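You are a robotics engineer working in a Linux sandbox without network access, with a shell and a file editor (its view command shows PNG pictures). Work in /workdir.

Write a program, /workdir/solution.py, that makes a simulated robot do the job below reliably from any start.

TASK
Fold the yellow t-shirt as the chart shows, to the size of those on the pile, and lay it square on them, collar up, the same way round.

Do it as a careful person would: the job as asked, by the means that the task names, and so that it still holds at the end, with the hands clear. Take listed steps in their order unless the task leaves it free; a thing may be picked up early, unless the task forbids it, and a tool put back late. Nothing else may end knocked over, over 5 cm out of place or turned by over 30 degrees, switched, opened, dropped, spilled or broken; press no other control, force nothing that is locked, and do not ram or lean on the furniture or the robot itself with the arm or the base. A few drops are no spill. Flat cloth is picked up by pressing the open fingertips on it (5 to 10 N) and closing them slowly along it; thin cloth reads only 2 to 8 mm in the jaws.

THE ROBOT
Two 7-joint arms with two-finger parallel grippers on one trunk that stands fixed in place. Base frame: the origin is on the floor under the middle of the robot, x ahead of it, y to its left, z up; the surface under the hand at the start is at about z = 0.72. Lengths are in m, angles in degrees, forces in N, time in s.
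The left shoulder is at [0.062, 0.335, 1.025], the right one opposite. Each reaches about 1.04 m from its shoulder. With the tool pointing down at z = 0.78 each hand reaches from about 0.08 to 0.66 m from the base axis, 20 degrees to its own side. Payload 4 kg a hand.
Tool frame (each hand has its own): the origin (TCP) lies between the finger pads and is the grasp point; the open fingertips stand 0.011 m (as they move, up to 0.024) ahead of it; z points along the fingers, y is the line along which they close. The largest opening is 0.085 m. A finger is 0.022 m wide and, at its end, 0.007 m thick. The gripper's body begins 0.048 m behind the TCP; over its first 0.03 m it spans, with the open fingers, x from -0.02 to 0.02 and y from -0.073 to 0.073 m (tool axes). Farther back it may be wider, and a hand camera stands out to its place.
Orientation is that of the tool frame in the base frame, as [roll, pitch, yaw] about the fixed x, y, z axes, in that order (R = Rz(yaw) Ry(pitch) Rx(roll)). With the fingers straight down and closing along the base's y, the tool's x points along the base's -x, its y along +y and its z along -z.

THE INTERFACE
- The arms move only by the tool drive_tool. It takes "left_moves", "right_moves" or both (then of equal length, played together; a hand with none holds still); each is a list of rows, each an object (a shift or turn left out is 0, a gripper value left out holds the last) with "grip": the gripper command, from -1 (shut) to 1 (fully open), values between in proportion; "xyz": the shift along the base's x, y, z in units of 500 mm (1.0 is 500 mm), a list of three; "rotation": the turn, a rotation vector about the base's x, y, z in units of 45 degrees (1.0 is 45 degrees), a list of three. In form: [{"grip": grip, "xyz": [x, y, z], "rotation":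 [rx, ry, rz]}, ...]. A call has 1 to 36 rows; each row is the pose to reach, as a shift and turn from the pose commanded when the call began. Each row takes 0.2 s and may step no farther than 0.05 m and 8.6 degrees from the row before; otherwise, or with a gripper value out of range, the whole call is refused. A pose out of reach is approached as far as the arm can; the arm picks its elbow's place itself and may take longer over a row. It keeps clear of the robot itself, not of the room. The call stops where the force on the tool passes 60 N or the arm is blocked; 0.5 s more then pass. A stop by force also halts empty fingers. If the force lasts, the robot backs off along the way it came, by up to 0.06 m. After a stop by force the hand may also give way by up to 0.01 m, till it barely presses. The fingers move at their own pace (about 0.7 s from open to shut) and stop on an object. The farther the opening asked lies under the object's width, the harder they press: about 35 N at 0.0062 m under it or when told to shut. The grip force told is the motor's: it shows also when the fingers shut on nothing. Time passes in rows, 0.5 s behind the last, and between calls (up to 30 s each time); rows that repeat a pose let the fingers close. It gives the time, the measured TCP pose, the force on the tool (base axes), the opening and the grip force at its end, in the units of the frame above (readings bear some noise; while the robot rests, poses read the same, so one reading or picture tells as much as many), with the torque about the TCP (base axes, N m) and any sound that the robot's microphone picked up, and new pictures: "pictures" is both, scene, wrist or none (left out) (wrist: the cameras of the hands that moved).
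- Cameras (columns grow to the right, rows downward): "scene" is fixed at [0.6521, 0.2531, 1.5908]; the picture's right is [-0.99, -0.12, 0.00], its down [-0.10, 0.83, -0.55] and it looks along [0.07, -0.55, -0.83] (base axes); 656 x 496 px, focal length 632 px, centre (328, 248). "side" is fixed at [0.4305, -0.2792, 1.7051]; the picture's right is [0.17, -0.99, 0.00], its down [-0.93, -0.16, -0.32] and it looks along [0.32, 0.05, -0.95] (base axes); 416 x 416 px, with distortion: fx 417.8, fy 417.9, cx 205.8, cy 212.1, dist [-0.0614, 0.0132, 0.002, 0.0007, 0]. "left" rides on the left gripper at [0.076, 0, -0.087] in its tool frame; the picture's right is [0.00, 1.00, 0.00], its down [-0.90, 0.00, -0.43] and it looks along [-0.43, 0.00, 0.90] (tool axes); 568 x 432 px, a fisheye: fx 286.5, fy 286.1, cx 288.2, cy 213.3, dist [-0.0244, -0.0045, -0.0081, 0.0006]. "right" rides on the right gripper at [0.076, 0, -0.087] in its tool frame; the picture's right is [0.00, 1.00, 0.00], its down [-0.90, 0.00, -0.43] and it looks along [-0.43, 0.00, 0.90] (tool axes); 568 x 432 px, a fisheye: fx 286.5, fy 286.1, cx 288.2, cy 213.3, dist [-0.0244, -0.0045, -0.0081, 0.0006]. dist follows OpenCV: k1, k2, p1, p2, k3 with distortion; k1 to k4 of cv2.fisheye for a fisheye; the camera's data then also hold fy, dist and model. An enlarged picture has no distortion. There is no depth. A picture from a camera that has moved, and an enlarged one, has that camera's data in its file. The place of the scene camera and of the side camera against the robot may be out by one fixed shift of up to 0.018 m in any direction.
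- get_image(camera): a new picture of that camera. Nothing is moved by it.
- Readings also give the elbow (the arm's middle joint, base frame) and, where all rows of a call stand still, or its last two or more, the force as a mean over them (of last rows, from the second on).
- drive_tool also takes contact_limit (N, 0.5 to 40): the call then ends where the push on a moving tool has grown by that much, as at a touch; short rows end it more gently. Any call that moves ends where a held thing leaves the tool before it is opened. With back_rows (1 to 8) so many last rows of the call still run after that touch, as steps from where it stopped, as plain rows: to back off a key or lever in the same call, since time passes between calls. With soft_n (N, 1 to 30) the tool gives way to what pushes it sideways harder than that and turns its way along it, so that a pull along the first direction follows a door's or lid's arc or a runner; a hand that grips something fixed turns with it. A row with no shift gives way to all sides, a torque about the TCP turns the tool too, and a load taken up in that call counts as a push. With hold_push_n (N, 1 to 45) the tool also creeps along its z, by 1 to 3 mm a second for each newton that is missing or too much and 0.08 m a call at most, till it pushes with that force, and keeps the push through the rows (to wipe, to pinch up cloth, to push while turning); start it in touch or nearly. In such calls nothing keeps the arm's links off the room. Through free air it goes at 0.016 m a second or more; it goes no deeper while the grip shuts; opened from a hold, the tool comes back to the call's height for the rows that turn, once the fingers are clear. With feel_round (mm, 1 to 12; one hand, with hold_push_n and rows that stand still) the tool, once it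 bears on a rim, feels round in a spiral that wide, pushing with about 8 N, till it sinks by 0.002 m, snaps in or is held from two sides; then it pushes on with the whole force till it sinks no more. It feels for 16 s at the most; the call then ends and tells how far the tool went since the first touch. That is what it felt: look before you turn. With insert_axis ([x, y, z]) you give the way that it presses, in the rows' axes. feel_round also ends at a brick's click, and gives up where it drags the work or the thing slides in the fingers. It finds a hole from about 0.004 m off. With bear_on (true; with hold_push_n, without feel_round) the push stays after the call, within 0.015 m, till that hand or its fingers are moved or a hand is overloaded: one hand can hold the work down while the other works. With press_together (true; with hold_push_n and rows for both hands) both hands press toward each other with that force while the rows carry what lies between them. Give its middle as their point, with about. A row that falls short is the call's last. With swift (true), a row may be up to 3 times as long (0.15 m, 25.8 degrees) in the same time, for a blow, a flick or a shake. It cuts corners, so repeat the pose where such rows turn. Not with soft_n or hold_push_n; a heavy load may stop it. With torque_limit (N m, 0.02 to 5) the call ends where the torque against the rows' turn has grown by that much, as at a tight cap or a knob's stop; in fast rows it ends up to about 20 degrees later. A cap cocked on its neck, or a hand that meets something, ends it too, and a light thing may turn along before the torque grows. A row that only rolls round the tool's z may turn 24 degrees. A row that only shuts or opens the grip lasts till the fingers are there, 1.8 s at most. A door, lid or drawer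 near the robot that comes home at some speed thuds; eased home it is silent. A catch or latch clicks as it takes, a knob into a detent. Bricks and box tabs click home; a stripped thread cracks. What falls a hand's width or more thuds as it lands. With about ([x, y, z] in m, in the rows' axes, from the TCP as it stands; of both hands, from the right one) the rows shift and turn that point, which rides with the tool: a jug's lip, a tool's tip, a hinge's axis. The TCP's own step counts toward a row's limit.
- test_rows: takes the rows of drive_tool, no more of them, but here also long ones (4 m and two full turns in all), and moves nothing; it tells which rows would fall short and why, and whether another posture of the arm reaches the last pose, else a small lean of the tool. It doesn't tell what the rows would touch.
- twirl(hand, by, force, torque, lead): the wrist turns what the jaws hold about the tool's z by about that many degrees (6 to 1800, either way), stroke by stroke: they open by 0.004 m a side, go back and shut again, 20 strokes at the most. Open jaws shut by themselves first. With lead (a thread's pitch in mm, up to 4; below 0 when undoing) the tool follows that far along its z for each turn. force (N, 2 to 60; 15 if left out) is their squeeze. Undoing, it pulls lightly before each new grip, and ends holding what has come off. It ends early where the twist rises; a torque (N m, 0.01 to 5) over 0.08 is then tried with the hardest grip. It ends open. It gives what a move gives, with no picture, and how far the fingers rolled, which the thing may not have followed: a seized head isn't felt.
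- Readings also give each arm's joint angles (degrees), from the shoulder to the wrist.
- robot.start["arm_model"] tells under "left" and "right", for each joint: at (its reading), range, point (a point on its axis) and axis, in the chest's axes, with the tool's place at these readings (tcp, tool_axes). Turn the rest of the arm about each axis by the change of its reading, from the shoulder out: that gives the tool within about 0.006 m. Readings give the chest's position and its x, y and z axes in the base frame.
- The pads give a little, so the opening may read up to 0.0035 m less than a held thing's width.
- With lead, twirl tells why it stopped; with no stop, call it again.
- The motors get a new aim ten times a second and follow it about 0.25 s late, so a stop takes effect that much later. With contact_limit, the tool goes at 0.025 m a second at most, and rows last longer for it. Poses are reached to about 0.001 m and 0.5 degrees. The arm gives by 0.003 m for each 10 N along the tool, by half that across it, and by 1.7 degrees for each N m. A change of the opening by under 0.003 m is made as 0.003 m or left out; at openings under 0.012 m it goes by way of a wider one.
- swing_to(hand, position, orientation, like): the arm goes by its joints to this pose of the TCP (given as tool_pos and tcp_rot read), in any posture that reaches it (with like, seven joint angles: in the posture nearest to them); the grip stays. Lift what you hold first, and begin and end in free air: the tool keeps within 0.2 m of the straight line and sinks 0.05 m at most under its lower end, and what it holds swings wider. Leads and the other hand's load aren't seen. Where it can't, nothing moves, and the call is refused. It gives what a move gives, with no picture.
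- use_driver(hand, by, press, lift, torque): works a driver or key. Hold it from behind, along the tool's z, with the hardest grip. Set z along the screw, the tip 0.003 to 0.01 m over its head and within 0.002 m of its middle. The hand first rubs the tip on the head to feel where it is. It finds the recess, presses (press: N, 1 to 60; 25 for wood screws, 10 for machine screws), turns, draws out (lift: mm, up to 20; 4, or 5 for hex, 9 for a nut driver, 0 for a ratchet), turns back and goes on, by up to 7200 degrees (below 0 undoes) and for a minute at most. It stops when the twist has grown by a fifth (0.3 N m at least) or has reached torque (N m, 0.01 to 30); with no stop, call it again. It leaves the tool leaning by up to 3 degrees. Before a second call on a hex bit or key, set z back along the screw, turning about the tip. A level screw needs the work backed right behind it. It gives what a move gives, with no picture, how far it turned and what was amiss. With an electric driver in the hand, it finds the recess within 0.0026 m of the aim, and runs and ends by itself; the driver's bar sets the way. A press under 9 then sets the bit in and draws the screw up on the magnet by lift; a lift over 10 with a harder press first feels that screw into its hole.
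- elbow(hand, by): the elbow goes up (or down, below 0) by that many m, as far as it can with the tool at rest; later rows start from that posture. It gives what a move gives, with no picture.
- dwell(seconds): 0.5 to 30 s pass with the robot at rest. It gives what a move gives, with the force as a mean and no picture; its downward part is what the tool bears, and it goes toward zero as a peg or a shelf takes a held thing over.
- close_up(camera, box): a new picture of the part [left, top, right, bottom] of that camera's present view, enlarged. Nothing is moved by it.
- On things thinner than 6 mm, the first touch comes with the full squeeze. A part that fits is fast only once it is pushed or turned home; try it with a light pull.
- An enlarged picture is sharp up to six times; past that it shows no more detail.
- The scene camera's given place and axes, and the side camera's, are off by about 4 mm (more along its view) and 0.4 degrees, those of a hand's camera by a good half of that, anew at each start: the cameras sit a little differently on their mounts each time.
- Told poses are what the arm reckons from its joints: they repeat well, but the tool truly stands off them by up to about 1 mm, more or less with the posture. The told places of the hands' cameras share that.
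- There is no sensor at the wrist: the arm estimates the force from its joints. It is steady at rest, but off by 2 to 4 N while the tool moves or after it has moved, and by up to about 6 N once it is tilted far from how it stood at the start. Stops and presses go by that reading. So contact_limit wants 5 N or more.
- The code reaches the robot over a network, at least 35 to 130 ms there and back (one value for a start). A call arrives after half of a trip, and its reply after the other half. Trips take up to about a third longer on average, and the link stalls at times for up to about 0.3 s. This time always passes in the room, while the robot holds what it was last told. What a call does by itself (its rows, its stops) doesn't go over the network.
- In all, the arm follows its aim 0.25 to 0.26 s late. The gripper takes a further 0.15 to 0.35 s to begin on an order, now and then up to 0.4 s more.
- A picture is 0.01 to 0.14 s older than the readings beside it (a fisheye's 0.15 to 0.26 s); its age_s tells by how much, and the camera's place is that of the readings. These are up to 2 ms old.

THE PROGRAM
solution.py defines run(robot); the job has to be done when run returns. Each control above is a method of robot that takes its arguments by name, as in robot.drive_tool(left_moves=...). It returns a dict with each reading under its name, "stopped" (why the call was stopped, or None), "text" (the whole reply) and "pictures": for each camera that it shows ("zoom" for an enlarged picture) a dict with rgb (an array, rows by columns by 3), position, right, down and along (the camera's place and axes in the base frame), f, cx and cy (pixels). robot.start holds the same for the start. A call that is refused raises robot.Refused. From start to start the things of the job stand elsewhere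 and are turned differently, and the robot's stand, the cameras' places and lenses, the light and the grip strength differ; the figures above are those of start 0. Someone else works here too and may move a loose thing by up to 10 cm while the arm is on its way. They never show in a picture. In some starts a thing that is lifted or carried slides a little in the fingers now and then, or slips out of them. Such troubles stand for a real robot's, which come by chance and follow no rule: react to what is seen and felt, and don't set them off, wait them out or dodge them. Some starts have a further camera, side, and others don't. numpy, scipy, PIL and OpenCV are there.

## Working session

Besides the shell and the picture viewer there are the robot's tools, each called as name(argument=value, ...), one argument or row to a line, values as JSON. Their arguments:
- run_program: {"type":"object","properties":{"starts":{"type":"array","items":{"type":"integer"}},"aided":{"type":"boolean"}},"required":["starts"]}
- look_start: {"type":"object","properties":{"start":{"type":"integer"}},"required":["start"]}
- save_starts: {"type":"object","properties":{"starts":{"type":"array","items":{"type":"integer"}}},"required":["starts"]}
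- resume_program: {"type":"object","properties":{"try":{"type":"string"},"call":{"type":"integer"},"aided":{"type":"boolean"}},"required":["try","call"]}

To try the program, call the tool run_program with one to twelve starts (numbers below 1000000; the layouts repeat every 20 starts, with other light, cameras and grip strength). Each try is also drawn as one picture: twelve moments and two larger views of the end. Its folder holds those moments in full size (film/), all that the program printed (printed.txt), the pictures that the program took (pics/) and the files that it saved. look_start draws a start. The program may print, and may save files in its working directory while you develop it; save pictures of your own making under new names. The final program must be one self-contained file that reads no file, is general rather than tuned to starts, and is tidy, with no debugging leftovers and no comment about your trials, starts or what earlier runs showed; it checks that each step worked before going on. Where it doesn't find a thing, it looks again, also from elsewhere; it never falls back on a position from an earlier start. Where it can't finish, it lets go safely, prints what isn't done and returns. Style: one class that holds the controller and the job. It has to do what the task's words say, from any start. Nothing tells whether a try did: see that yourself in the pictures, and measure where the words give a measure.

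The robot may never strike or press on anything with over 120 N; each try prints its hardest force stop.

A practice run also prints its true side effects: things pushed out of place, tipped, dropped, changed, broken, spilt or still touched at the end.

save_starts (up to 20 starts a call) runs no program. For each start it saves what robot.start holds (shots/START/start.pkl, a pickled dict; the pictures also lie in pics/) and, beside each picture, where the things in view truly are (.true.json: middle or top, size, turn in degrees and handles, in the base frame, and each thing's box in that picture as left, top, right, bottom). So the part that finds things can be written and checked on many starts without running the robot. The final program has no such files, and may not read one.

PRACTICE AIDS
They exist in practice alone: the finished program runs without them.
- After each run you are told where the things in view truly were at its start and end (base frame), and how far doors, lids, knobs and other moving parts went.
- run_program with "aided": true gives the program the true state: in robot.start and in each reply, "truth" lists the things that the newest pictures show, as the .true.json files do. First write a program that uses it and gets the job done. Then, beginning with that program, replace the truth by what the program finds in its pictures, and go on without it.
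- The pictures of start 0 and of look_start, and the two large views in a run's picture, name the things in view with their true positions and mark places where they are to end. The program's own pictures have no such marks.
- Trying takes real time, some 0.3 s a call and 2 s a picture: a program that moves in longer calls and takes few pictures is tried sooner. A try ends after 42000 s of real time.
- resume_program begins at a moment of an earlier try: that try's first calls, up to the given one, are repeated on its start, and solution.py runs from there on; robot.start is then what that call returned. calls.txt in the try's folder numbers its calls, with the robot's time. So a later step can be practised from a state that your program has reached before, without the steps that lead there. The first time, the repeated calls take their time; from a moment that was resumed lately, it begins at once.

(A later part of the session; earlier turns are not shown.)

run_program(
  starts=[7,27,47,67,0,3,4,6,9,16,17,18],
  aided=true,
)

```text
start 7: the program ran to its end; ended at 23 s after 10 calls; force stops 0; side effects: none; picture: runs/004_start7/film.png
truly, at the start (base frame, m): yellow t-shirt middle [0.659, 0.033, 0.746], its own corners (two of the hem, then the upper outer ends) [[0.675, 0.024, 0.721], [0.651, 0.086, 0.721], [0.635, 0.125, 0.725], [0.712, -0.05, 0.721]], the middle of its top edge [0.676, 0.147, 0.721], 24% lying open; folded yellow t-shirt middle [0.645, -0.344, 0.751], turned -88.0 degrees; folded yellow t-shirt middle [0.656, -0.351, 0.73], turned -90.0 degrees
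truly, at the end (base frame, m): yellow t-shirt middle [0.635, 0.202, 0.733], its own corners (two of the hem, then the upper outer ends) [[0.614, -0.01, 0.734], [0.68, 0.023, 0.722], [0.589, 0.221, 0.721], [0.724, 0.172, 0.721]], the middle of its top edge [0.643, 0.373, 0.725], 41% lying open; folded yellow t-shirt middle [0.645, -0.344, 0.751], turned -88.0 degrees; folded yellow t-shirt middle [0.656, -0.351, 0.73], turned -90.0 degrees
0
   J [51.9, 32.2, 56.4, 86.7, -27.2, 75.8, 41.4] [0.2081, 0.1549, 1.378] [44.0, 24.6, 43.9, 85.2, -17.0, 77.1, 42.0] [0.194, -0.2108, 1.4059]
go [11 rows 15.2s] t=6.3 stop None | right p[0.5397, -0.3097, 1.0176] r[-179.2, -85.5, 59.3] F[-0.9, 0.6, -0.4] w0.0853 gf0.1
down [11 rows 45.2s] t=9.1 stop None | left p[0.6752, 0.1344, 0.7455] r[179.7, -12.2, -0.2] F[-1.3, 1.9, 7.7] w0.0512 gf1.7
   J [43.2, 64.3, 49.1, 77.2, -55.2, 49.7, 16.6] [0.343, 0.075, 1.203] [-31.2, 43.3, 8.7, 114.3, -83.4, 94.2, 158.2] [0.305, -0.4849, 1.33]
snap left None 4.1s [{'name': 'yellow t-shirt', 'centre': [0.66, 0.035, 0.742], 'corners': [[0.713, 0.136, 0.726], [0.554, 0.086, 0.725], [0.579, -0.027, 0.747], [0.744, -0.072, 0.727]], 'top_z': 0.788, 'own_corners': [[0.675, 0.024, 0.721], [0.65, 0.085, 0.721], [0.635, 0.124, 0.724], [0.712, -0.05, 0.721]], 'lies_open': 0.24, 'neck': [0.678, 0.146, 0.722]}]
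shut [9 rows 286.2s] t=12.7 stop None | left p[0.6743, 0.134, 0.7488] r[179.5, -12.2, -0.1] F[-0.4, 0.7, 5.3] w0.004 gf33.7
go [12 rows 287.7s] t=15.8 stop None | left p[0.6398, 0.1, 1.25] r[-179.9, -50.0, -19.9] F[-1.2, -0.2, 0.1] w0.004 gf32.6
   J [74.4, 17.1, 72.6, 79.9, -33.0, 47.0, 21.9] [0.104, 0.208, 1.4251] [-31.2, 43.4, 8.7, 114.3, -83.4, 94.2, 158.2] [0.305, -0.4849, 1.33]
snap right None 4.9s [{'name': 'yellow t-shirt', 'centre': [0.664, 0.085, 1.074], 'corners': [[0.623, 0.139, 1.212], [0.602, 0.036, 0.906], [0.715, 0.021, 1.05], [0.726, 0.143, 1.0]], 'top_z': 1.264, 'own_corners': [[0.661, 0.062, 0.874], [0.7, 0.123, 0.879], [0.585, 0.104, 1.031], [0.727, 0.064, 1.05]], 'lies_open': 0.11, 'neck': [0.658, 0.095, 1.232]}]
snap scene None 6.3s [{'name': 'yellow t-shirt', 'centre': [0.665, 0.086, 1.075], 'corners': [[0.585, 0.106, 1.031], [0.603, 0.042, 0.905], [0.715, 0.023, 1.05], [0.729, 0.143, 1.002]], 'top_z': 1.264, 'own_corners': [[0.663, 0.066, 0.874], [0.703, 0.125, 0.881], [0.585, 0.106, 1.031], [0.729, 0.064, 1.051]], 'lies_open': 0.11, 'neck': [0.658, 0.095, 1.232]}]
go [32 rows 326.8s] t=23.0 stop None | left p[0.5424, 0.1525, 1.0853] r[180.0, -37.4, -10.1] F[0.3, 0.5, -0.7] w0.04 gf0.0
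snap left None 3.5s [{'name': 'yellow t-shirt', 'centre': [0.635, 0.202, 0.733], 'corners': [[0.674, 0.375, 0.729], [0.599, 0.409, 0.722], [0.538, 0.038, 0.734], [0.691, 0.022, 0.722]], 'top_z': 0.764, 'own_corners': [[0.614, -0.01, 0.734], [0.68, 0.023, 0.722], [0.589, 0.221, 0.721], [0.724, 0.172, 0.721]], 'lies_open': 0.41, 'neck': [0.643, 0.373, 0.725]}]
WALL 00:46:28

start 27: the program ran to its end; ended at 29 s after 10 calls; force stops 0; side effects: none; picture: runs/004_start27/film.png
truly, at the start (base frame, m): yellow t-shirt middle [0.659, 0.033, 0.746], its own corners (two of the hem, then the upper outer ends) [[0.675, 0.024, 0.721], [0.651, 0.086, 0.721], [0.635, 0.125, 0.725], [0.712, -0.05, 0.721]], the middle of its top edge [0.676, 0.147, 0.721], 24% lying open; folded yellow t-shirt middle [0.645, -0.344, 0.751], turned -88.0 degrees; folded yellow t-shirt middle [0.656, -0.351, 0.73], turned -90.0 degrees
truly, at the end (base frame, m): yellow t-shirt middle [0.662, 0.21, 0.736], its own corners (two of the hem, then the upper outer ends) [[0.715, 0.003, 0.733], [0.691, 0.019, 0.722], [0.599, 0.183, 0.726], [0.701, 0.224, 0.721]], the middle of its top edge [0.621, 0.372, 0.722], 35% lying open; folded yellow t-shirt middle [0.645, -0.344, 0.751], turned -88.0 degrees; folded yellow t-shirt middle [0.656, -0.351, 0.73], turned -90.0 degrees
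, 21.3, 70.8, 88.6, -20.0, 84.5, 31.6] [0.1158, 0.181, 1.415] [44.3, 19.8, 48.4, 83.0, -14.6, 83.8, 41.9] [0.17, -0.233, 1.4189]
go [11 rows 10.1s] t=5.9 stop None | right p[0.5407, -0.3103, 1.0176] r[-179.5, -85.4, 59.5] F[-0.7, -0.1, 2.7] w0.0852 gf0.0
down [14 rows 50.7s] t=9.3 stop None | left p[0.6803, 0.128, 0.7452] r[180.0, -0.2, -80.1] F[-0.1, 0.2, 10.6] w0.0509 gf1.9
   J [32.8, 67.7, 39.0, 56.6, -39.4, 67.0, 82.2] [0.392, 0.1241, 1.1808] [-26.8, 43.6, 15.0, 114.5, -85.0, 98.2, 158.5] [0.3181, -0.466, 1.3278]
snap left None 7.4s [{'name': 'yellow t-shirt', 'centre': [0.658, 0.034, 0.743], 'corners': [[0.694, 0.148, 0.721], [0.554, 0.086, 0.725], [0.578, -0.029, 0.744], [0.742, -0.073, 0.728]], 'top_z': 0.789, 'own_corners': [[0.675, 0.024, 0.721], [0.65, 0.085, 0.721], [0.635, 0.124, 0.72], [0.712, -0.05, 0.721]], 'lies_open': 0.24, 'neck': [0.678, 0.158, 0.722]}]
shut [9 rows 876.6s] t=17.6 stop None | left p[0.6796, 0.1275, 0.7487] r[-179.8, 0.0, -80.3] F[-1.6, 0.0, 7.6] w0.0079 gf13.1
go [14 rows 153.5s] t=21.1 stop None | left p[0.6398, 0.1004, 1.2502] r[-179.7, -49.8, -20.5] F[2.1, 0.2, -0.5] w0.0067 gf7.8
   J [72.7, 16.3, 69.9, 79.5, -31.4, 46.9, 21.3] [0.1059, 0.2141, 1.4268] [-26.9, 43.6, 15.0, 114.6, -84.9, 98.3, 158.6] [0.3181, -0.4669, 1.328]
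snap right None 5.4s [{'name': 'yellow t-shirt', 'centre': [0.671, 0.072, 1.115], 'corners': [[0.578, 0.087, 0.95], [0.573, 0.067, 0.952], [0.73, 0.005, 1.054], [0.763, 0.113, 1.097]], 'top_z': 1.272, 'own_corners': [[0.706, 0.012, 0.931], [0.697, 0.066, 0.927], [0.637, 0.106, 1.048], [0.721, 0.12, 1.096]], 'lies_open': 0.1, 'neck': [0.65, 0.111, 1.213]}]
snap scene None 5.3s [{'name': 'yellow t-shirt', 'centre': [0.669, 0.072, 1.116], 'corners': [[0.574, 0.087, 0.951], [0.568, 0.067, 0.954], [0.726, 0.005, 1.043], [0.762, 0.113, 1.096]], 'top_z': 1.273, 'own_corners': [[0.702, 0.011, 0.932], [0.692, 0.066, 0.927], [0.636, 0.105, 1.049], [0.72, 0.12, 1.097]], 'lies_open': 0.1, 'neck': [0.65, 0.11, 1.214]}]
go [32 rows 155.0s] t=28.5 stop None | left p[0.5425, 0.1509, 1.085] r[-179.9, -37.4, -10.0] F[0.7, -0.2, 0.0] w0.0401 gf0.0
snap left None 2.3s [{'name': 'yellow t-shirt', 'centre': [0.662, 0.21, 0.736], 'corners': [[0.603, 0.366, 0.723], [0.554, 0.051, 0.733], [0.715, 0.003, 0.733], [0.675, 0.374, 0.742]], 'top_z': 0.776, 'own_corners': [[0.715, 0.003, 0.733], [0.691, 0.019, 0.722], [0.599, 0.183, 0.726], [0.701, 0.224, 0.721]], 'lies_open': 0.35, 'neck': [0.621, 0.372, 0.722]}]
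WALL 00:52:07

start 47: the program ran to its end; ended at 24 s after 10 calls; force stops 0; side effects: none; picture: runs/004_start47/film.png
truly, at the start (base frame, m): yellow t-shirt middle [0.659, 0.033, 0.746], its own corners (two of the hem, then the upper outer ends) [[0.675, 0.024, 0.721], [0.651, 0.086, 0.721], [0.635, 0.125, 0.725], [0.712, -0.05, 0.721]], the middle of its top edge [0.676, 0.147, 0.721], 24% lying open; folded yellow t-shirt middle [0.645, -0.344, 0.751], turned -88.0 degrees; folded yellow t-shirt middle [0.656, -0.351, 0.73], turned -90.0 degrees
truly, at the end (base frame, m): yellow t-shirt middle [0.647, 0.069, 0.734], its own corners (two of the hem, then the upper outer ends) [[0.67, 0.051, 0.722], [0.64, 0.187, 0.721], [0.648, 0.24, 0.721], [0.632, -0.157, 0.721]], the middle of its top edge [0.674, 0.076, 0.737], 37% lying open
.9, 81.4, -26.6, 77.6, 37.7] [0.214, 0.152, 1.3731] [69.2, 19.6, 62.7, 89.7, -17.5, 81.2, 31.5] [0.1199, -0.196, 1.419]
go [11 rows 9.8s] t=5.8 stop None | left p[0.5413, 0.3105, 1.0175] r[-177.2, -85.3, -62.8] F[0.0, 0.7, 0.6] w0.0853 gf0.1
down [15 rows 45.8s] t=9.3 stop None | right p[0.7288, -0.0601, 0.7453] r[-179.7, -8.2, 35.0] F[-1.8, 1.9, 6.4] w0.0505 gf0.5
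   J [-28.2, 43.4, 12.9, 114.4, -84.4, 96.8, 158.4] [0.3129, 0.472, 1.329] [34.8, 72.5, 44.1, 46.7, -48.9, 66.3, 34.0] [0.395, -0.106, 1.1469]
snap right None 4.5s [{'name': 'yellow t-shirt', 'centre': [0.66, 0.033, 0.744], 'corners': [[0.71, 0.136, 0.727], [0.554, 0.085, 0.725], [0.586, -0.035, 0.752], [0.738, -0.072, 0.728]], 'top_z': 0.79, 'own_corners': [[0.675, 0.024, 0.721], [0.651, 0.086, 0.721], [0.635, 0.125, 0.726], [0.718, -0.055, 0.721]], 'lies_open': 0.24, 'neck': [0.677, 0.146, 0.722]}]
shut [9 rows 375.7s] t=13.1 stop None | right p[0.7284, -0.0589, 0.7487] r[-179.7, -8.4, 35.0] F[1.0, 1.4, 3.5] w0.0047 gf20.9
go [13 rows 289.5s] t=16.4 stop None | right p[0.6403, -0.02, 1.2803] r[-179.9, -55.0, 19.8] F[3.3, 4.0, -4.8] w0.0047 gf20.9
   J [-28.2, 43.4, 12.9, 114.4, -84.4, 96.8, 158.4] [0.3129, 0.472, 1.329] [80.1, 21.8, 73.6, 74.3, -31.6, 44.4, 12.6] [0.098, -0.1721, 1.413]
snap left None 5.0s [{'name': 'yellow t-shirt', 'centre': [0.664, 0.002, 1.048], 'corners': [[0.655, 0.087, 0.982], [0.573, 0.02, 0.921], [0.656, -0.075, 0.986], [0.754, -0.037, 0.925]], 'top_z': 1.283, 'own_corners': [[0.656, -0.075, 0.986], [0.641, -0.006, 0.83], [0.637, 0.031, 0.846], [0.657, -0.016, 1.258]], 'lies_open': 0.12, 'neck': [0.697, 0.038, 1.069]}]
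snap scene None 5.7s [{'name': 'yellow t-shirt', 'centre': [0.665, 0.001, 1.048], 'corners': [[0.658, 0.086, 0.982], [0.579, 0.027, 0.913], [0.656, -0.08, 0.987], [0.757, -0.038, 0.926]], 'top_z': 1.283, 'own_corners': [[0.656, -0.08, 0.987], [0.644, -0.009, 0.831], [0.642, 0.029, 0.846], [0.657, -0.016, 1.258]], 'lies_open': 0.12, 'neck': [0.698, 0.037, 1.069]}]
go [34 rows 322.3s] t=24.0 stop None | right p[0.5423, -0.0011, 1.085] r[-179.8, -37.5, 9.6] F[1.2, 1.8, 0.7] w0.0408 gf0.1
snap right None 2.7s [{'name': 'yellow t-shirt', 'centre': [0.647, 0.069, 0.734], 'corners': [[0.599, 0.241, 0.727], [0.606, -0.16, 0.727], [0.647, -0.168, 0.728], [0.77, 0.172, 0.744]], 'top_z': 0.758, 'own_corners': [[0.67, 0.051, 0.722], [0.64, 0.187, 0.721], [0.648, 0.24, 0.721], [0.632, -0.157, 0.721]], 'lies_open': 0.37, 'neck': [0.674, 0.076, 0.737]}]
WALL 00:48:38

start 67: the program ran to its end; ended at 33 s after 13 calls; force stops 0; side effects: none; picture: runs/004_start67/film.png
truly, at the start (base frame, m): yellow t-shirt middle [0.659, 0.033, 0.746], its own corners (two of the hem, then the upper outer ends) [[0.675, 0.024, 0.721], [0.651, 0.086, 0.721], [0.635, 0.125, 0.725], [0.712, -0.05, 0.721]], the middle of its top edge [0.676, 0.147, 0.721], 24% lying open; folded yellow t-shirt middle [0.645, -0.344, 0.751], turned -88.0 degrees; folded yellow t-shirt middle [0.656, -0.351, 0.73], turned -90.0 degrees
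truly, at the end (base frame, m): yellow t-shirt middle [0.633, 0.114, 0.732], its own corners (two of the hem, then the upper outer ends) [[0.739, -0.083, 0.723], [0.818, 0.176, 0.722], [0.612, 0.194, 0.721], [0.543, -0.024, 0.721]], the middle of its top edge [0.554, 0.207, 0.739], 53% lying open; folded yellow t-shirt middle [0.645, -0.344, 0.751], turned -88.0 degrees; folded yellow t-shirt middle [0.656, -0.351, 0.73], turned -90.0 degrees
ame': 'yellow t-shirt', 'centre': [0.661, 0.041, 0.74], 'corners': [[0.71, 0.146, 0.73], [0.552, 0.086, 0.726], [0.581, -0.024, 0.752], [0.747, -0.071, 0.728]], 'top_z': 0.785, 'own_corners': [[0.675, 0.025, 0.721], [0.648, 0.088, 0.721], [0.632, 0.126, 0.724], [0.718, -0.058, 0.721]], 'lies_open': 0.24, 'neck': [0.681, 0.135, 0.724]}]
shut [9 rows 133.1s] t=21.3 stop None | right p[0.7282, -0.059, 0.7485] r[-179.9, -8.1, 20.0] F[-0.3, 0.5, 5.1] w0.0041 gf33.9
go2 [11 rows 160.5s] t=26.2 stop None | left p[0.6178, 0.193, 1.1994] r[179.7, -45.0, -0.8] F[1.6, -7.4, -1.7] w0.0041 gf32.7 | right p[0.6183, -0.0524, 1.2002] r[-179.1, -45.1, 0.1] F[0.6, 8.9, 1.5] w0.0041 gf34.6
   J [59.0, 7.6, 44.5, 88.6, 8.5, 42.6, -20.0] [0.097, 0.2821, 1.441] [85.6, 35.0, 89.1, 76.7, -33.4, 55.3, -4.1] [0.0911, -0.0849, 1.3661]
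snap scene None 2.6s [{'name': 'yellow t-shirt', 'centre': [0.623, 0.104, 1.064], 'corners': [[0.675, 0.185, 1.001], [0.568, 0.213, 1.027], [0.6, -0.056, 1.168], [0.65, -0.051, 1.192]], 'top_z': 1.209, 'own_corners': [[0.581, -0.026, 0.913], [0.615, 0.153, 0.836], [0.559, 0.192, 0.982], [0.63, -0.052, 1.178]], 'lies_open': 0.16, 'neck': [0.638, 0.194, 1.182]}]
snap side None 2.9s [{'name': 'yellow t-shirt', 'centre': [0.622, 0.104, 1.064], 'corners': [[0.676, 0.185, 1.001], [0.567, 0.212, 1.027], [0.601, -0.056, 1.168], [0.65, -0.051, 1.192]], 'top_z': 1.209, 'own_corners': [[0.582, -0.026, 0.912], [0.616, 0.153, 0.835], [0.559, 0.192, 0.982], [0.63, -0.052, 1.178]], 'lies_open': 0.16, 'neck': [0.638, 0.194, 1.182]}]
snap left None 3.1s [{'name': 'yellow t-shirt', 'centre': [0.623, 0.104, 1.064], 'corners': [[0.676, 0.186, 1.001], [0.567, 0.212, 1.027], [0.601, -0.056, 1.168], [0.651, -0.051, 1.192]], 'top_z': 1.209, 'own_corners': [[0.583, -0.028, 0.912], [0.618, 0.155, 0.835], [0.559, 0.191, 0.982], [0.63, -0.052, 1.178]], 'lies_open': 0.16, 'neck': [0.638, 0.194, 1.182]}]
go2 [27 rows 184.7s] t=32.6 stop None | left p[0.5548, 0.1202, 1.0848] r[179.9, -43.2, 0.0] F[1.1, 1.2, 1.0] w0.04 gf0.0 | right p[0.5047, -0.3001, 1.0848] r[-180.0, -43.5, 0.1] F[-1.1, -1.1, 1.4] w0.04 gf0.0
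snap left None 2.3s [{'name': 'yellow t-shirt', 'centre': [0.633, 0.114, 0.732], 'corners': [[0.499, 0.231, 0.726], [0.528, -0.037, 0.725], [0.746, -0.081, 0.731], [0.828, 0.18, 0.724]], 'top_z': 0.779, 'own_corners': [[0.739, -0.083, 0.723], [0.818, 0.176, 0.722], [0.612, 0.194, 0.721], [0.543, -0.024, 0.721]], 'lies_open': 0.53, 'neck': [0.554, 0.207, 0.739]}]
WALL 00:58:04

start 0: the program ran to its end; ended at 5 s after 6 calls; force stops 0; side effects: none; picture: runs/004_start0/film.png
truly, at the start (base frame, m): yellow t-shirt middle [0.665, -0.122, 0.746], its own corners (two of the hem, then the upper outer ends) [[0.681, -0.131, 0.721], [0.656, -0.069, 0.721], [0.64, -0.03, 0.725], [0.719, -0.205, 0.721]], the middle of its top edge [0.682, -0.008, 0.721], 24% lying open; folded yellow t-shirt middle [0.693, -0.445, 0.751], turned -105.0 degrees; folded yellow t-shirt middle [0.701, -0.457, 0.73], turned -107.0 degrees
truly, at the end (base frame, m): yellow t-shirt middle [0.665, -0.122, 0.746], its own corners (two of the hem, then the upper outer ends) [[0.681, -0.131, 0.721], [0.656, -0.069, 0.721], [0.64, -0.03, 0.725], [0.719, -0.205, 0.721]], the middle of its top edge [0.682, -0.008, 0.721], 24% lying open; folded yellow t-shirt middle [0.693, -0.445, 0.751], turned -105.0 degrees; folded yellow t-shirt middle [0.701, -0.457, 0.73], turned -107.0 degrees
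WALL 00:29:57 0
unwind [7 rows 8.5s] t=2.5 stop None | left p[0.4548, 0.0541, 0.9761] r[-179.9, 0.1, -41.8] F[0.4, -0.6, -1.6] w0.085 gf0.1 | right p[0.5176, -0.3623, 0.9828] r[-179.8, -0.2, -39.0] F[-2.8, -0.6, 0.1] w0.085 gf0.0
   J [77.2, 50.0, 86.9, 86.4, -49.8, 90.0, 49.8] [0.1429, 0.0139, 1.2909] [-33.6, 30.6, -46.5, 87.8, 22.9, 71.2, -55.3] [0.2309, -0.4521, 1.3889]
go2 [7 rows 7.6s] t=4.5 stop None | left p[0.5346, 0.0564, 1.1348] r[179.9, -40.4, -34.9] F[1.7, 1.0, -1.1] w0.085 gf0.1 | right p[0.5961, -0.3618, 1.135] r[-179.8, -40.4, -4.2] F[-4.2, -0.2, 2.6] w0.085 gf0.1
   J [91.8, 33.7, 105.0, 99.3, -65.7, 66.1, 57.8] [0.066, 0.0909, 1.372] [-56.0, 10.5, -61.6, 98.0, 21.4, 37.8, -18.3] [0.093, -0.394, 1.4401]
snap left None 2.5s [{'name': 'yellow t-shirt', 'centre': [0.665, -0.122, 0.746], 'corners': [[0.715, -0.019, 0.728], [0.56, -0.07, 0.725], [0.585, -0.185, 0.743], [0.749, -0.227, 0.727]], 'top_z': 0.793, 'own_corners': [[0.681, -0.131, 0.721], [0.656, -0.069, 0.721], [0.64, -0.03, 0.725], [0.719, -0.205, 0.721]], 'lies_open': 0.24, 'neck': [0.682, -0.008, 0.721]}]
snap right None 2.3s [{'name': 'yellow t-shirt', 'centre': [0.665, -0.122, 0.746], 'corners': [[0.715, -0.019, 0.728], [0.56, -0.07, 0.725], [0.585, -0.185, 0.743], [0.749, -0.227, 0.727]], 'top_z': 0.793, 'own_corners': [[0.681, -0.131, 0.721], [0.656, -0.069, 0.721], [0.64, -0.03, 0.725], [0.719, -0.205, 0.721]], 'lies_open': 0.24, 'neck': [0.682, -0.008, 0.721]}]
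snap scene None 1.8s [{'name': 'yellow t-shirt', 'centre': [0.665, -0.122, 0.746], 'corners': [[0.715, -0.019, 0.728], [0.56, -0.07, 0.725], [0.585, -0.185, 0.743], [0.749, -0.227, 0.727]], 'top_z': 0.793, 'own_corners': [[0.681, -0.131, 0.721], [0.656, -0.069, 0.721], [0.64, -0.03, 0.725], [0.719, -0.205, 0.721]], 'lies_open': 0.24, 'neck': [0.682, -0.008, 0.721]}]
{'position': array([0.5356, 0.0561, 1.2497]), 'right': array([-5.722e-01, -8.201e-01, -3.000e-04]), 'down': array([-0.7929,  0.5533, -0.2555]), 'along': array([ 0.2097, -0.146 , -0.9669]), 'f': 688.4, 'cx': 297.1, 'cy': 504.5, 'age_s': 0.231, 'rgb': (568, 568, 3)}
WALL 00:30:22

start 3: the program ran to its end; ended at 5 s after 6 calls; force stops 0; side effects: none; picture: runs/004_start3/film.png
truly, at the start (base frame, m): yellow t-shirt middle [0.713, -0.34, 0.746], its own corners (two of the hem, then the upper outer ends) [[0.724, -0.355, 0.721], [0.727, -0.288, 0.721], [0.729, -0.246, 0.725], [0.728, -0.437, 0.721]], the middle of its top edge [0.776, -0.243, 0.721], 24% lying open; folded yellow t-shirt middle [0.521, -0.565, 0.751], turned -130.0 degrees; folded yellow t-shirt middle [0.527, -0.577, 0.73], turned -133.0 degrees
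truly, at the end (base frame, m): yellow t-shirt middle [0.713, -0.34, 0.746], its own corners (two of the hem, then the upper outer ends) [[0.724, -0.355, 0.721], [0.727, -0.288, 0.721], [0.729, -0.246, 0.725], [0.728, -0.437, 0.721]], the middle of its top edge [0.776, -0.243, 0.721], 24% lying open; folded yellow t-shirt middle [0.521, -0.565, 0.751], turned -130.0 degrees; folded yellow t-shirt middle [0.527, -0.577, 0.73], turned -133.0 degrees
WALL 00:30:43 3
unwind [7 rows 11.5s] t=2.8 stop None | left p[0.3762, 0.009, 1.0389] r[-179.8, 0.0, -44.4] F[-0.3, -0.8, 1.0] w0.0852 gf0.0 | right p[0.4739, -0.5178, 1.0361] r[-179.8, 0.0, -38.4] F[-1.0, -0.1, -1.3] w0.0852 gf0.1
   J [89.5, 34.3, 76.5, 84.6, -33.1, 86.9, 30.7] [0.0719, 0.088, 1.3691] [-57.2, 29.6, -53.5, 81.4, 23.5, 80.7, -34.8] [0.163, -0.5049, 1.393]
go2 [6 rows 6.7s] t=4.7 stop None | left p[0.455, 0.0098, 1.1345] r[-179.8, -40.2, -45.6] F[1.2, -2.2, -0.8] w0.0852 gf0.0 | right p[0.5526, -0.5173, 1.1352] r[179.9, -40.3, -24.4] F[0.9, 0.7, -2.5] w0.0852 gf0.1
   J [123.7, 10.9, 103.6, 104.7, -36.4, 44.2, 41.0] [0.023, 0.2509, 1.4369] [-75.1, 9.1, -64.2, 99.2, 24.4, 38.7, -24.3] [0.067, -0.391, 1.4411]
snap left None 2.2s [{'name': 'yellow t-shirt', 'centre': [0.713, -0.34, 0.746], 'corners': [[0.801, -0.267, 0.728], [0.639, -0.249, 0.725], [0.617, -0.371, 0.751], [0.745, -0.47, 0.727]], 'top_z': 0.793, 'own_corners': [[0.724, -0.355, 0.721], [0.727, -0.288, 0.721], [0.729, -0.246, 0.725], [0.728, -0.437, 0.721]], 'lies_open': 0.24, 'neck': [0.776, -0.243, 0.721]}]
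snap right None 1.9s [{'name': 'yellow t-shirt', 'centre': [0.713, -0.34, 0.746], 'corners': [[0.801, -0.267, 0.728], [0.639, -0.249, 0.725], [0.617, -0.371, 0.751], [0.745, -0.47, 0.727]], 'top_z': 0.793, 'own_corners': [[0.724, -0.355, 0.721], [0.727, -0.288, 0.721], [0.729, -0.246, 0.725], [0.728, -0.437, 0.721]], 'lies_open': 0.24, 'neck': [0.776, -0.243, 0.721]}]
snap scene None 1.4s [{'name': 'yellow t-shirt', 'centre': [0.713, -0.34, 0.746], 'corners': [[0.801, -0.267, 0.728], [0.639, -0.249, 0.725], [0.617, -0.371, 0.751], [0.745, -0.47, 0.727]], 'top_z': 0.793, 'own_corners': [[0.724, -0.355, 0.721], [0.727, -0.288, 0.721], [0.729, -0.246, 0.725], [0.728, -0.437, 0.721]], 'lies_open': 0.24, 'neck': [0.776, -0.243, 0.721]}]
{'position': array([0.4556, 0.0082, 1.2493]), 'right': array([-0.7127, -0.7015, -0.0037]), 'down': array([-0.6779,  0.6901, -0.2535]), 'along': array([ 0.1803, -0.1782, -0.9673]), 'f': 688.4, 'cx': 297.1, 'cy': 504.5, 'age_s': 0.201, 'rgb': (568, 568, 3)}
WALL 00:31:08

start 4: the program ran to its end; ended at 5 s after 6 calls; force stops 0; side effects: none; picture: runs/004_start4/film.png
truly, at the start (base frame, m): yellow t-shirt middle [0.606, -0.263, 0.746], its own corners (two of the hem, then the upper outer ends) [[0.614, -0.28, 0.721], [0.629, -0.215, 0.721], [0.638, -0.174, 0.725], [0.604, -0.362, 0.721]], the middle of its top edge [0.684, -0.179, 0.721], 24% lying open; folded yellow t-shirt middle [0.401, -0.587, 0.751], turned -145.0 degrees; folded yellow t-shirt middle [0.397, -0.603, 0.73], turned -147.0 degrees; folding chart middle [0.623, -0.838, 0.853], turned -117.0 degrees
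truly, at the end (base frame, m): yellow t-shirt middle [0.606, -0.263, 0.746], its own corners (two of the hem, then the upper outer ends) [[0.614, -0.28, 0.721], [0.629, -0.215, 0.721], [0.638, -0.174, 0.725], [0.604, -0.362, 0.721]], the middle of its top edge [0.684, -0.179, 0.721], 24% lying open; folded yellow t-shirt middle [0.401, -0.587, 0.751], turned -145.0 degrees; folded yellow t-shirt middle [0.397, -0.603, 0.73], turned -147.0 degrees; folding chart middle [0.623, -0.838, 0.853], turned -117.0 degrees
WALL 00:30:51 4
unwind [7 rows 8.7s] t=2.7 stop None | left p[0.3731, -0.0452, 1.0777] r[179.9, 0.1, -49.1] F[0.3, 0.6, -0.2] w0.0853 gf0.1 | right p[0.4037, -0.5862, 0.9885] r[-180.0, -0.1, -42.9] F[2.2, -2.7, -0.3] w0.0853 gf0.0
   J [82.6, 32.0, 60.4, 70.5, -27.5, 92.2, 21.7] [0.098, 0.1059, 1.3789] [-81.5, 45.4, -84.2, 92.3, 45.5, 84.2, -49.0] [0.092, -0.6229, 1.3252]
go2 [6 rows 6.4s] t=4.7 stop None | left p[0.4524, -0.0432, 1.1345] r[179.9, -40.4, -50.2] F[-0.3, 1.1, -0.9] w0.0853 gf0.0 | right p[0.4821, -0.5839, 1.1345] r[-179.9, -40.2, -36.6] F[1.1, 0.2, -0.7] w0.0853 gf0.0
   J [96.6, 7.3, 65.3, 100.0, -27.3, 40.2, 31.6] [0.0621, 0.2698, 1.4411] [-99.6, 29.2, -104.8, 103.7, 61.2, 59.3, -57.0] [0.0141, -0.525, 1.395]
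snap left None 2.3s [{'name': 'yellow t-shirt', 'centre': [0.606, -0.263, 0.746], 'corners': [[0.706, -0.207, 0.728], [0.549, -0.161, 0.725], [0.507, -0.278, 0.751], [0.616, -0.398, 0.727]], 'top_z': 0.793, 'own_corners': [[0.614, -0.28, 0.721], [0.629, -0.215, 0.721], [0.638, -0.174, 0.725], [0.604, -0.362, 0.721]], 'lies_open': 0.24, 'neck': [0.684, -0.179, 0.721]}]
snap right None 1.9s [{'name': 'yellow t-shirt', 'centre': [0.606, -0.263, 0.746], 'corners': [[0.706, -0.207, 0.728], [0.549, -0.161, 0.725], [0.507, -0.278, 0.751], [0.616, -0.398, 0.727]], 'top_z': 0.793, 'own_corners': [[0.614, -0.28, 0.721], [0.629, -0.215, 0.721], [0.638, -0.174, 0.725], [0.604, -0.362, 0.721]], 'lies_open': 0.24, 'neck': [0.684, -0.179, 0.721]}]
snap scene None 1.6s [{'name': 'yellow t-shirt', 'centre': [0.606, -0.263, 0.746], 'corners': [[0.706, -0.207, 0.728], [0.549, -0.161, 0.725], [0.507, -0.278, 0.751], [0.616, -0.398, 0.727]], 'top_z': 0.793, 'own_corners': [[0.614, -0.28, 0.721], [0.629, -0.215, 0.721], [0.638, -0.174, 0.725], [0.604, -0.362, 0.721]], 'lies_open': 0.24, 'neck': [0.684, -0.179, 0.721]}]
{'position': array([ 0.4531, -0.0443,  1.2497]), 'right': array([-7.688e-01, -6.395e-01,  1.000e-04]), 'down': array([-0.6179,  0.7426, -0.2584]), 'along': array([ 0.1651, -0.1987, -0.9661]), 'f': 688.4, 'cx': 297.1, 'cy': 504.5, 'age_s': 0.192, 'rgb': (568, 568, 3)}
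WALL 00:31:14

start 6: the program ran to its end; ended at 5 s after 6 calls; force stops 0; side effects: none; picture: runs/004_start6/film.png
truly, at the start (base frame, m): yellow t-shirt middle [0.654, -0.073, 0.746], its own corners (two of the hem, then the upper outer ends) [[0.672, -0.078, 0.721], [0.635, -0.023, 0.721], [0.611, 0.012, 0.725], [0.724, -0.143, 0.721]], the middle of its top edge [0.648, 0.042, 0.721], 24% lying open; folded yellow t-shirt middle [0.664, -0.294, 0.751], turned -70.0 degrees; folded yellow t-shirt middle [0.677, -0.296, 0.73], turned -72.0 degrees
truly, at the end (base frame, m): yellow t-shirt middle [0.654, -0.073, 0.746], its own corners (two of the hem, then the upper outer ends) [[0.672, -0.078, 0.721], [0.635, -0.023, 0.721], [0.611, 0.012, 0.725], [0.724, -0.143, 0.721]], the middle of its top edge [0.648, 0.042, 0.721], 24% lying open; folded yellow t-shirt middle [0.664, -0.294, 0.751], turned -70.0 degrees; folded yellow t-shirt middle [0.677, -0.296, 0.73], turned -72.0 degrees
WALL 00:30:55 6
unwind [7 rows 10.1s] t=2.7 stop None | left p[0.4403, 0.1314, 1.0522] r[179.9, -0.1, -38.7] F[1.8, -0.8, -0.4] w0.0851 gf0.1 | right p[0.5086, -0.19, 1.0409] r[-179.9, -0.1, 35.7] F[2.7, 1.2, -0.5] w0.0851 gf0.0
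   J [70.8, 25.3, 66.4, 86.9, -23.4, 82.9, 35.0] [0.1289, 0.1582, 1.403] [51.2, 29.0, 56.2, 80.3, -24.0, 83.2, 40.1] [0.1971, -0.1728, 1.3899]
go2 [6 rows 7.2s] t=4.7 stop None | left p[0.5183, 0.1319, 1.1346] r[-180.0, -40.2, -27.5] F[-1.2, 1.2, -1.7] w0.0851 gf0.2 | right p[0.5873, -0.1907, 1.1344] r[-179.6, -40.0, 16.9] F[1.8, -2.8, -2.7] w0.0851 gf0.0
   J [94.8, -6.6, 68.9, 106.0, 6.4, 36.3, -0.1] [0.073, 0.3721, 1.443] [68.7, 7.9, 64.3, 99.3, -22.1, 39.2, 22.3] [0.0908, -0.2741, 1.4409]
snap left None 2.4s [{'name': 'yellow t-shirt', 'centre': [0.654, -0.073, 0.746], 'corners': [[0.682, 0.038, 0.728], [0.541, -0.043, 0.725], [0.595, -0.154, 0.751], [0.758, -0.159, 0.727]], 'top_z': 0.793, 'own_corners': [[0.672, -0.078, 0.721], [0.635, -0.023, 0.721], [0.611, 0.012, 0.725], [0.724, -0.143, 0.721]], 'lies_open': 0.24, 'neck': [0.648, 0.042, 0.721]}]
snap right None 2.3s [{'name': 'yellow t-shirt', 'centre': [0.654, -0.073, 0.746], 'corners': [[0.682, 0.038, 0.728], [0.541, -0.043, 0.725], [0.595, -0.154, 0.751], [0.758, -0.159, 0.727]], 'top_z': 0.793, 'own_corners': [[0.672, -0.078, 0.721], [0.635, -0.023, 0.721], [0.611, 0.012, 0.725], [0.724, -0.143, 0.721]], 'lies_open': 0.24, 'neck': [0.648, 0.042, 0.721]}]
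snap scene None 2.0s [{'name': 'yellow t-shirt', 'centre': [0.654, -0.073, 0.746], 'corners': [[0.682, 0.038, 0.728], [0.541, -0.043, 0.725], [0.595, -0.154, 0.751], [0.758, -0.159, 0.727]], 'top_z': 0.793, 'own_corners': [[0.672, -0.078, 0.721], [0.635, -0.023, 0.721], [0.611, 0.012, 0.725], [0.724, -0.143, 0.721]], 'lies_open': 0.24, 'neck': [0.648, 0.042, 0.721]}]
{'position': array([0.5202, 0.1309, 1.2497]), 'right': array([-0.4612, -0.8873, -0.0023]), 'down': array([-0.8578,  0.4466, -0.2547]), 'along': array([ 0.227 , -0.1155, -0.967 ]), 'f': 688.4, 'cx': 297.1, 'cy': 504.5, 'age_s': 0.168, 'rgb': (568, 568, 3)}
WALL 00:31:21

start 9: the program ran to its end; ended at 5 s after 6 calls; force stops 0; side effects: none; picture: runs/004_start9/film.png
truly, at the start (base frame, m): yellow t-shirt middle [0.721, 0.411, 0.746], its own corners (two of the hem, then the upper outer ends) [[0.74, 0.409, 0.721], [0.693, 0.456, 0.721], [0.662, 0.486, 0.725], [0.803, 0.357, 0.721]], the middle of its top edge [0.692, 0.522, 0.721], 24% lying open
truly, at the end (base frame, m): yellow t-shirt middle [0.721, 0.411, 0.746], its own corners (two of the hem, then the upper outer ends) [[0.74, 0.409, 0.721], [0.693, 0.456, 0.721], [0.662, 0.486, 0.725], [0.803, 0.357, 0.721]], the middle of its top edge [0.692, 0.522, 0.721], 24% lying open
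WALL 00:29:58 9
unwind [7 rows 10.1s] t=2.7 stop None | left p[0.4434, 0.6041, 1.0536] r[179.9, -0.1, 45.2] F[0.4, -0.5, 0.0] w0.0851 gf0.0 | right p[0.3752, 0.0261, 1.0689] r[179.8, 0.1, 48.1] F[1.9, -0.3, 0.7] w0.0851 gf0.0
   J [-73.2, 41.3, -76.8, 75.4, 40.0, 92.3, -42.5] [0.129, 0.5943, 1.3447] [86.1, 33.1, 68.6, 74.9, -30.4, 91.4, 26.1] [0.085, -0.0961, 1.3739]
go2 [6 rows 7.1s] t=4.6 stop None | left p[0.522, 0.602, 1.1348] r[179.9, -40.6, 35.6] F[0.2, 1.0, 1.4] w0.0851 gf0.1 | right p[0.455, 0.0239, 1.1345] r[179.9, -40.2, 48.4] F[2.2, 0.3, 0.1] w0.0851 gf0.0
   J [-90.7, 25.5, -89.7, 98.1, 55.9, 52.6, -50.2] [0.046, 0.5048, 1.407] [108.9, 7.9, 81.0, 101.6, -29.6, 41.2, 33.9] [0.05, -0.266, 1.441]
snap left None 3.0s [{'name': 'yellow t-shirt', 'centre': [0.721, 0.411, 0.746], 'corners': [[0.727, 0.526, 0.728], [0.604, 0.418, 0.725], [0.68, 0.319, 0.751], [0.84, 0.348, 0.727]], 'top_z': 0.793, 'own_corners': [[0.74, 0.409, 0.721], [0.693, 0.456, 0.721], [0.662, 0.486, 0.725], [0.803, 0.357, 0.721]], 'lies_open': 0.24, 'neck': [0.692, 0.522, 0.721]}]
snap right None 2.3s [{'name': 'yellow t-shirt', 'centre': [0.721, 0.411, 0.746], 'corners': [[0.727, 0.526, 0.728], [0.604, 0.418, 0.725], [0.68, 0.319, 0.751], [0.84, 0.348, 0.727]], 'top_z': 0.793, 'own_corners': [[0.74, 0.409, 0.721], [0.693, 0.456, 0.721], [0.662, 0.486, 0.725], [0.803, 0.357, 0.721]], 'lies_open': 0.24, 'neck': [0.692, 0.522, 0.721]}]
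snap scene None 1.4s [{'name': 'yellow t-shirt', 'centre': [0.721, 0.411, 0.746], 'corners': [[0.727, 0.526, 0.728], [0.604, 0.418, 0.725], [0.68, 0.319, 0.751], [0.84, 0.348, 0.727]], 'top_z': 0.793, 'own_corners': [[0.74, 0.409, 0.721], [0.693, 0.456, 0.721], [0.662, 0.486, 0.725], [0.803, 0.357, 0.721]], 'lies_open': 0.24, 'neck': [0.692, 0.522, 0.721]}]
{'position': array([0.5225, 0.6028, 1.2495]), 'right': array([ 0.5809, -0.8139,  0.0026]), 'down': array([-0.7854, -0.5614, -0.2608]), 'along': array([ 0.2137,  0.1495, -0.9654]), 'f': 688.4, 'cx': 297.1, 'cy': 504.5, 'age_s': 0.226, 'rgb': (568, 568, 3)}
WALL 00:30:24

start 16: the program ran to its end; ended at 5 s after 6 calls; force stops 0; side effects: none; picture: runs/004_start16/film.png
truly, at the start (base frame, m): yellow t-shirt middle [0.67, 0.355, 0.746], its own corners (two of the hem, then the upper outer ends) [[0.689, 0.356, 0.721], [0.635, 0.395, 0.721], [0.6, 0.42, 0.725], [0.76, 0.314, 0.721]], the middle of its top edge [0.624, 0.46, 0.721], 24% lying open; folded yellow t-shirt middle [0.738, 0.114, 0.751], turned -89.0 degrees; folded yellow t-shirt middle [0.748, 0.106, 0.73], turned -92.0 degrees
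truly, at the end (base frame, m): yellow t-shirt middle [0.67, 0.355, 0.746], its own corners (two of the hem, then the upper outer ends) [[0.689, 0.356, 0.721], [0.635, 0.395, 0.721], [0.6, 0.42, 0.725], [0.76, 0.314, 0.721]], the middle of its top edge [0.624, 0.46, 0.721], 24% lying open; folded yellow t-shirt middle [0.738, 0.114, 0.751], turned -89.0 degrees
WALL 00:29:56 16
unwind [7 rows 11.2s] t=2.8 stop None | left p[0.4366, 0.4829, 1.0739] r[-180.0, -0.1, 37.0] F[-1.2, 1.8, 1.6] w0.0853 gf0.1 | right p[0.4541, 0.0735, 1.0341] r[-179.9, -0.2, 44.1] F[1.4, -0.6, -0.1] w0.0853 gf0.0
   J [-61.6, 21.7, -57.3, 84.8, 18.3, 83.3, -32.8] [0.1237, 0.4671, 1.4179] [69.7, 43.1, 56.9, 58.7, -35.1, 93.3, 20.2] [0.169, -0.0588, 1.3281]
go2 [6 rows 8.1s] t=4.8 stop None | left p[0.5152, 0.4823, 1.1344] r[-180.0, -40.4, 22.1] F[-0.7, 1.0, 0.0] w0.0853 gf0.0 | right p[0.5326, 0.0726, 1.1344] r[-179.9, -40.4, 45.9] F[-1.3, 1.1, 0.6] w0.0853 gf0.0
   J [-82.0, -4.7, -59.7, 105.8, -5.6, 36.2, 2.1] [0.0459, 0.2919, 1.4439] [78.6, 21.5, 59.6, 86.8, -42.5, 47.9, 38.3] [0.1, -0.1749, 1.4142]
snap left None 3.2s [{'name': 'yellow t-shirt', 'centre': [0.67, 0.355, 0.746], 'corners': [[0.658, 0.469, 0.728], [0.554, 0.343, 0.725], [0.644, 0.258, 0.751], [0.797, 0.311, 0.727]], 'top_z': 0.793, 'own_corners': [[0.689, 0.356, 0.721], [0.635, 0.395, 0.721], [0.6, 0.42, 0.725], [0.76, 0.314, 0.721]], 'lies_open': 0.24, 'neck': [0.624, 0.46, 0.721]}]
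snap right None 2.5s [{'name': 'yellow t-shirt', 'centre': [0.67, 0.355, 0.746], 'corners': [[0.658, 0.469, 0.728], [0.554, 0.343, 0.725], [0.644, 0.258, 0.751], [0.797, 0.311, 0.727]], 'top_z': 0.793, 'own_corners': [[0.689, 0.356, 0.721], [0.635, 0.395, 0.721], [0.6, 0.42, 0.725], [0.76, 0.314, 0.721]], 'lies_open': 0.24, 'neck': [0.624, 0.46, 0.721]}]
snap scene None 1.5s [{'name': 'yellow t-shirt', 'centre': [0.67, 0.355, 0.746], 'corners': [[0.658, 0.469, 0.728], [0.554, 0.343, 0.725], [0.644, 0.258, 0.751], [0.797, 0.311, 0.727]], 'top_z': 0.793, 'own_corners': [[0.689, 0.356, 0.721], [0.635, 0.395, 0.721], [0.6, 0.42, 0.725], [0.76, 0.314, 0.721]], 'lies_open': 0.24, 'neck': [0.624, 0.46, 0.721]}]
{'position': array([0.5162, 0.4825, 1.2496]), 'right': array([ 3.751e-01, -9.269e-01,  8.000e-04]), 'down': array([-0.8958, -0.3627, -0.257 ]), 'along': array([ 0.2385,  0.0957, -0.9664]), 'f': 688.4, 'cx': 297.1, 'cy': 504.5, 'age_s': 0.237, 'rgb': (568, 568, 3)}
WALL 00:30:24

start 17: the program ran to its end; ended at 5 s after 6 calls; force stops 0; side effects: none; picture: runs/004_start17/film.png
truly, at the start (base frame, m): yellow t-shirt middle [0.638, -0.212, 0.746], its own corners (two of the hem, then the upper outer ends) [[0.645, -0.229, 0.721], [0.663, -0.165, 0.721], [0.674, -0.124, 0.725], [0.63, -0.31, 0.721]], the middle of its top edge [0.72, -0.132, 0.721], 24% lying open; folded yellow t-shirt middle [0.499, -0.426, 0.751], turned -144.0 degrees; folded yellow t-shirt middle [0.494, -0.442, 0.73], turned -147.0 degrees; folding chart middle [0.708, -0.741, 0.853], turned -115.0 degrees
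truly, at the end (base frame, m): yellow t-shirt middle [0.638, -0.212, 0.746], its own corners (two of the hem, then the upper outer ends) [[0.645, -0.229, 0.721], [0.663, -0.165, 0.721], [0.674, -0.124, 0.725], [0.63, -0.31, 0.721]], the middle of its top edge [0.72, -0.132, 0.721], 24% lying open; folded yellow t-shirt middle [0.499, -0.426, 0.751], turned -144.0 degrees; folded yellow t-shirt middle [0.494, -0.442, 0.73], turned -147.0 degrees
WALL 00:29:58 17
unwind [7 rows 8.9s] t=2.5 stop None | left p[0.3765, 0.001, 0.9782] r[-179.9, -0.3, -48.7] F[-0.5, -1.0, 1.4] w0.0853 gf0.0 | right p[0.5318, -0.4292, 1.0382] r[179.9, 0.0, -37.3] F[0.9, -0.4, 0.6] w0.0853 gf0.1
   J [92.0, 51.3, 93.7, 91.7, -51.4, 91.6, 50.3] [0.0608, -0.0029, 1.2829] [-44.0, 35.7, -59.5, 75.3, 30.4, 85.5, -50.0] [0.2271, -0.504, 1.3702]
go2 [6 rows 7.0s] t=4.4 stop None | left p[0.4553, 0.0025, 1.135] r[-179.7, -40.2, -46.3] F[-0.3, -0.4, -0.1] w0.0853 gf0.0 | right p[0.6106, -0.4279, 1.1342] r[-180.0, -40.1, -11.7] F[-0.3, 0.4, -0.1] w0.0853 gf0.0
   J [105.7, 35.1, 113.7, 103.9, -66.9, 71.0, 63.4] [0.0069, 0.089, 1.366] [-63.5, 20.1, -73.1, 94.3, 41.2, 44.7, -34.5] [0.113, -0.458, 1.4218]
snap left None 2.9s [{'name': 'yellow t-shirt', 'centre': [0.638, -0.212, 0.746], 'corners': [[0.74, -0.161, 0.728], [0.586, -0.107, 0.725], [0.537, -0.221, 0.751], [0.64, -0.347, 0.727]], 'top_z': 0.793, 'own_corners': [[0.645, -0.229, 0.721], [0.663, -0.165, 0.721], [0.674, -0.124, 0.725], [0.63, -0.31, 0.721]], 'lies_open': 0.24, 'neck': [0.72, -0.132, 0.721]}]
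snap right None 2.8s [{'name': 'yellow t-shirt', 'centre': [0.638, -0.212, 0.746], 'corners': [[0.74, -0.161, 0.728], [0.586, -0.107, 0.725], [0.537, -0.221, 0.751], [0.64, -0.347, 0.727]], 'top_z': 0.793, 'own_corners': [[0.645, -0.229, 0.721], [0.663, -0.165, 0.721], [0.674, -0.124, 0.725], [0.63, -0.31, 0.721]], 'lies_open': 0.24, 'neck': [0.72, -0.132, 0.721]}]
snap scene None 1.8s [{'name': 'yellow t-shirt', 'centre': [0.638, -0.212, 0.746], 'corners': [[0.74, -0.161, 0.728], [0.586, -0.107, 0.725], [0.537, -0.221, 0.751], [0.64, -0.347, 0.727]], 'top_z': 0.793, 'own_corners': [[0.645, -0.229, 0.721], [0.663, -0.165, 0.721], [0.674, -0.124, 0.725], [0.63, -0.31, 0.721]], 'lies_open': 0.24, 'neck': [0.72, -0.132, 0.721]}]
{'position': array([4.5580e-01, 7.0000e-04, 1.2498e+00]), 'right': array([-0.7211, -0.6927, -0.0046]), 'down': array([-0.6687,  0.6977, -0.2569]), 'along': array([ 0.1811, -0.1822, -0.9664]), 'f': 688.4, 'cx': 297.1, 'cy': 504.5, 'age_s': 0.177, 'rgb': (568, 568, 3)}
WALL 00:30:24

start 18: the program ran to its end; ended at 5 s after 6 calls; force stops 0; side effects: none; picture: runs/004_start18/film.png
truly, at the start (base frame, m): yellow t-shirt middle [0.61, 0.299, 0.746], its own corners (two of the hem, then the upper outer ends) [[0.626, 0.29, 0.721], [0.601, 0.352, 0.721], [0.585, 0.391, 0.725], [0.664, 0.216, 0.721]], the middle of its top edge [0.627, 0.413, 0.721], 24% lying open
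truly, at the end (base frame, m): yellow t-shirt middle [0.61, 0.299, 0.746], its own corners (two of the hem, then the upper outer ends) [[0.626, 0.29, 0.721], [0.601, 0.352, 0.721], [0.585, 0.391, 0.725], [0.664, 0.216, 0.721]], the middle of its top edge [0.627, 0.413, 0.721], 24% lying open
WALL 00:29:53 18
unwind [7 rows 8.2s] t=2.7 stop None | left p[0.4505, 0.4391, 1.0855] r[-179.9, 0.1, 32.6] F[-0.2, 2.3, 0.1] w0.0851 gf0.1 | right p[0.3754, -0.0324, 1.0188] r[-180.0, -0.3, 45.1] F[1.8, 0.6, 2.7] w0.0851 gf0.0
   J [-54.9, 21.2, -57.0, 83.0, 17.7, 85.3, -34.4] [0.1381, 0.4551, 1.4191] [92.3, 45.4, 95.5, 91.1, -45.5, 92.9, 47.5] [0.06, -0.0259, 1.316]
go2 [6 rows 6.2s] t=4.5 stop None | left p[0.5298, 0.4393, 1.1352] r[180.0, -40.6, 15.7] F[0.5, 2.5, -0.9] w0.0851 gf0.1 | right p[0.4538, -0.0342, 1.1352] r[179.9, -40.5, 43.4] F[-1.3, -0.1, 1.2] w0.0851 gf0.0
   J [-76.3, -4.2, -59.2, 105.7, -6.3, 35.9, 3.9] [0.0432, 0.297, 1.4439] [109.5, 31.5, 116.8, 107.0, -63.1, 67.0, 63.0] [-0.0011, -0.1139, 1.381]
snap left None 2.7s [{'name': 'yellow t-shirt', 'centre': [0.61, 0.299, 0.746], 'corners': [[0.66, 0.402, 0.728], [0.505, 0.351, 0.725], [0.53, 0.236, 0.743], [0.694, 0.194, 0.727]], 'top_z': 0.793, 'own_corners': [[0.626, 0.29, 0.721], [0.601, 0.352, 0.721], [0.585, 0.391, 0.725], [0.664, 0.216, 0.721]], 'lies_open': 0.24, 'neck': [0.627, 0.413, 0.721]}]
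snap right None 2.9s [{'name': 'yellow t-shirt', 'centre': [0.61, 0.299, 0.746], 'corners': [[0.66, 0.402, 0.728], [0.505, 0.351, 0.725], [0.53, 0.236, 0.743], [0.694, 0.194, 0.727]], 'top_z': 0.793, 'own_corners': [[0.626, 0.29, 0.721], [0.601, 0.352, 0.721], [0.585, 0.391, 0.725], [0.664, 0.216, 0.721]], 'lies_open': 0.24, 'neck': [0.627, 0.413, 0.721]}]
snap scene None 1.7s [{'name': 'yellow t-shirt', 'centre': [0.61, 0.299, 0.746], 'corners': [[0.66, 0.402, 0.728], [0.505, 0.351, 0.725], [0.53, 0.236, 0.743], [0.694, 0.194, 0.727]], 'top_z': 0.793, 'own_corners': [[0.626, 0.29, 0.721], [0.601, 0.352, 0.721], [0.585, 0.391, 0.725], [0.664, 0.216, 0.721]], 'lies_open': 0.24, 'neck': [0.627, 0.413, 0.721]}]
{'position': array([0.5306, 0.4399, 1.2499]), 'right': array([ 2.719e-01, -9.623e-01, -4.000e-04]), 'down': array([-0.9287, -0.2623, -0.2621]), 'along': array([ 0.252 ,  0.0716, -0.9651]), 'f': 688.4, 'cx': 297.1, 'cy': 504.5, 'age_s': 0.172, 'rgb': (568, 568, 3)}
WALL 00:30:17
```

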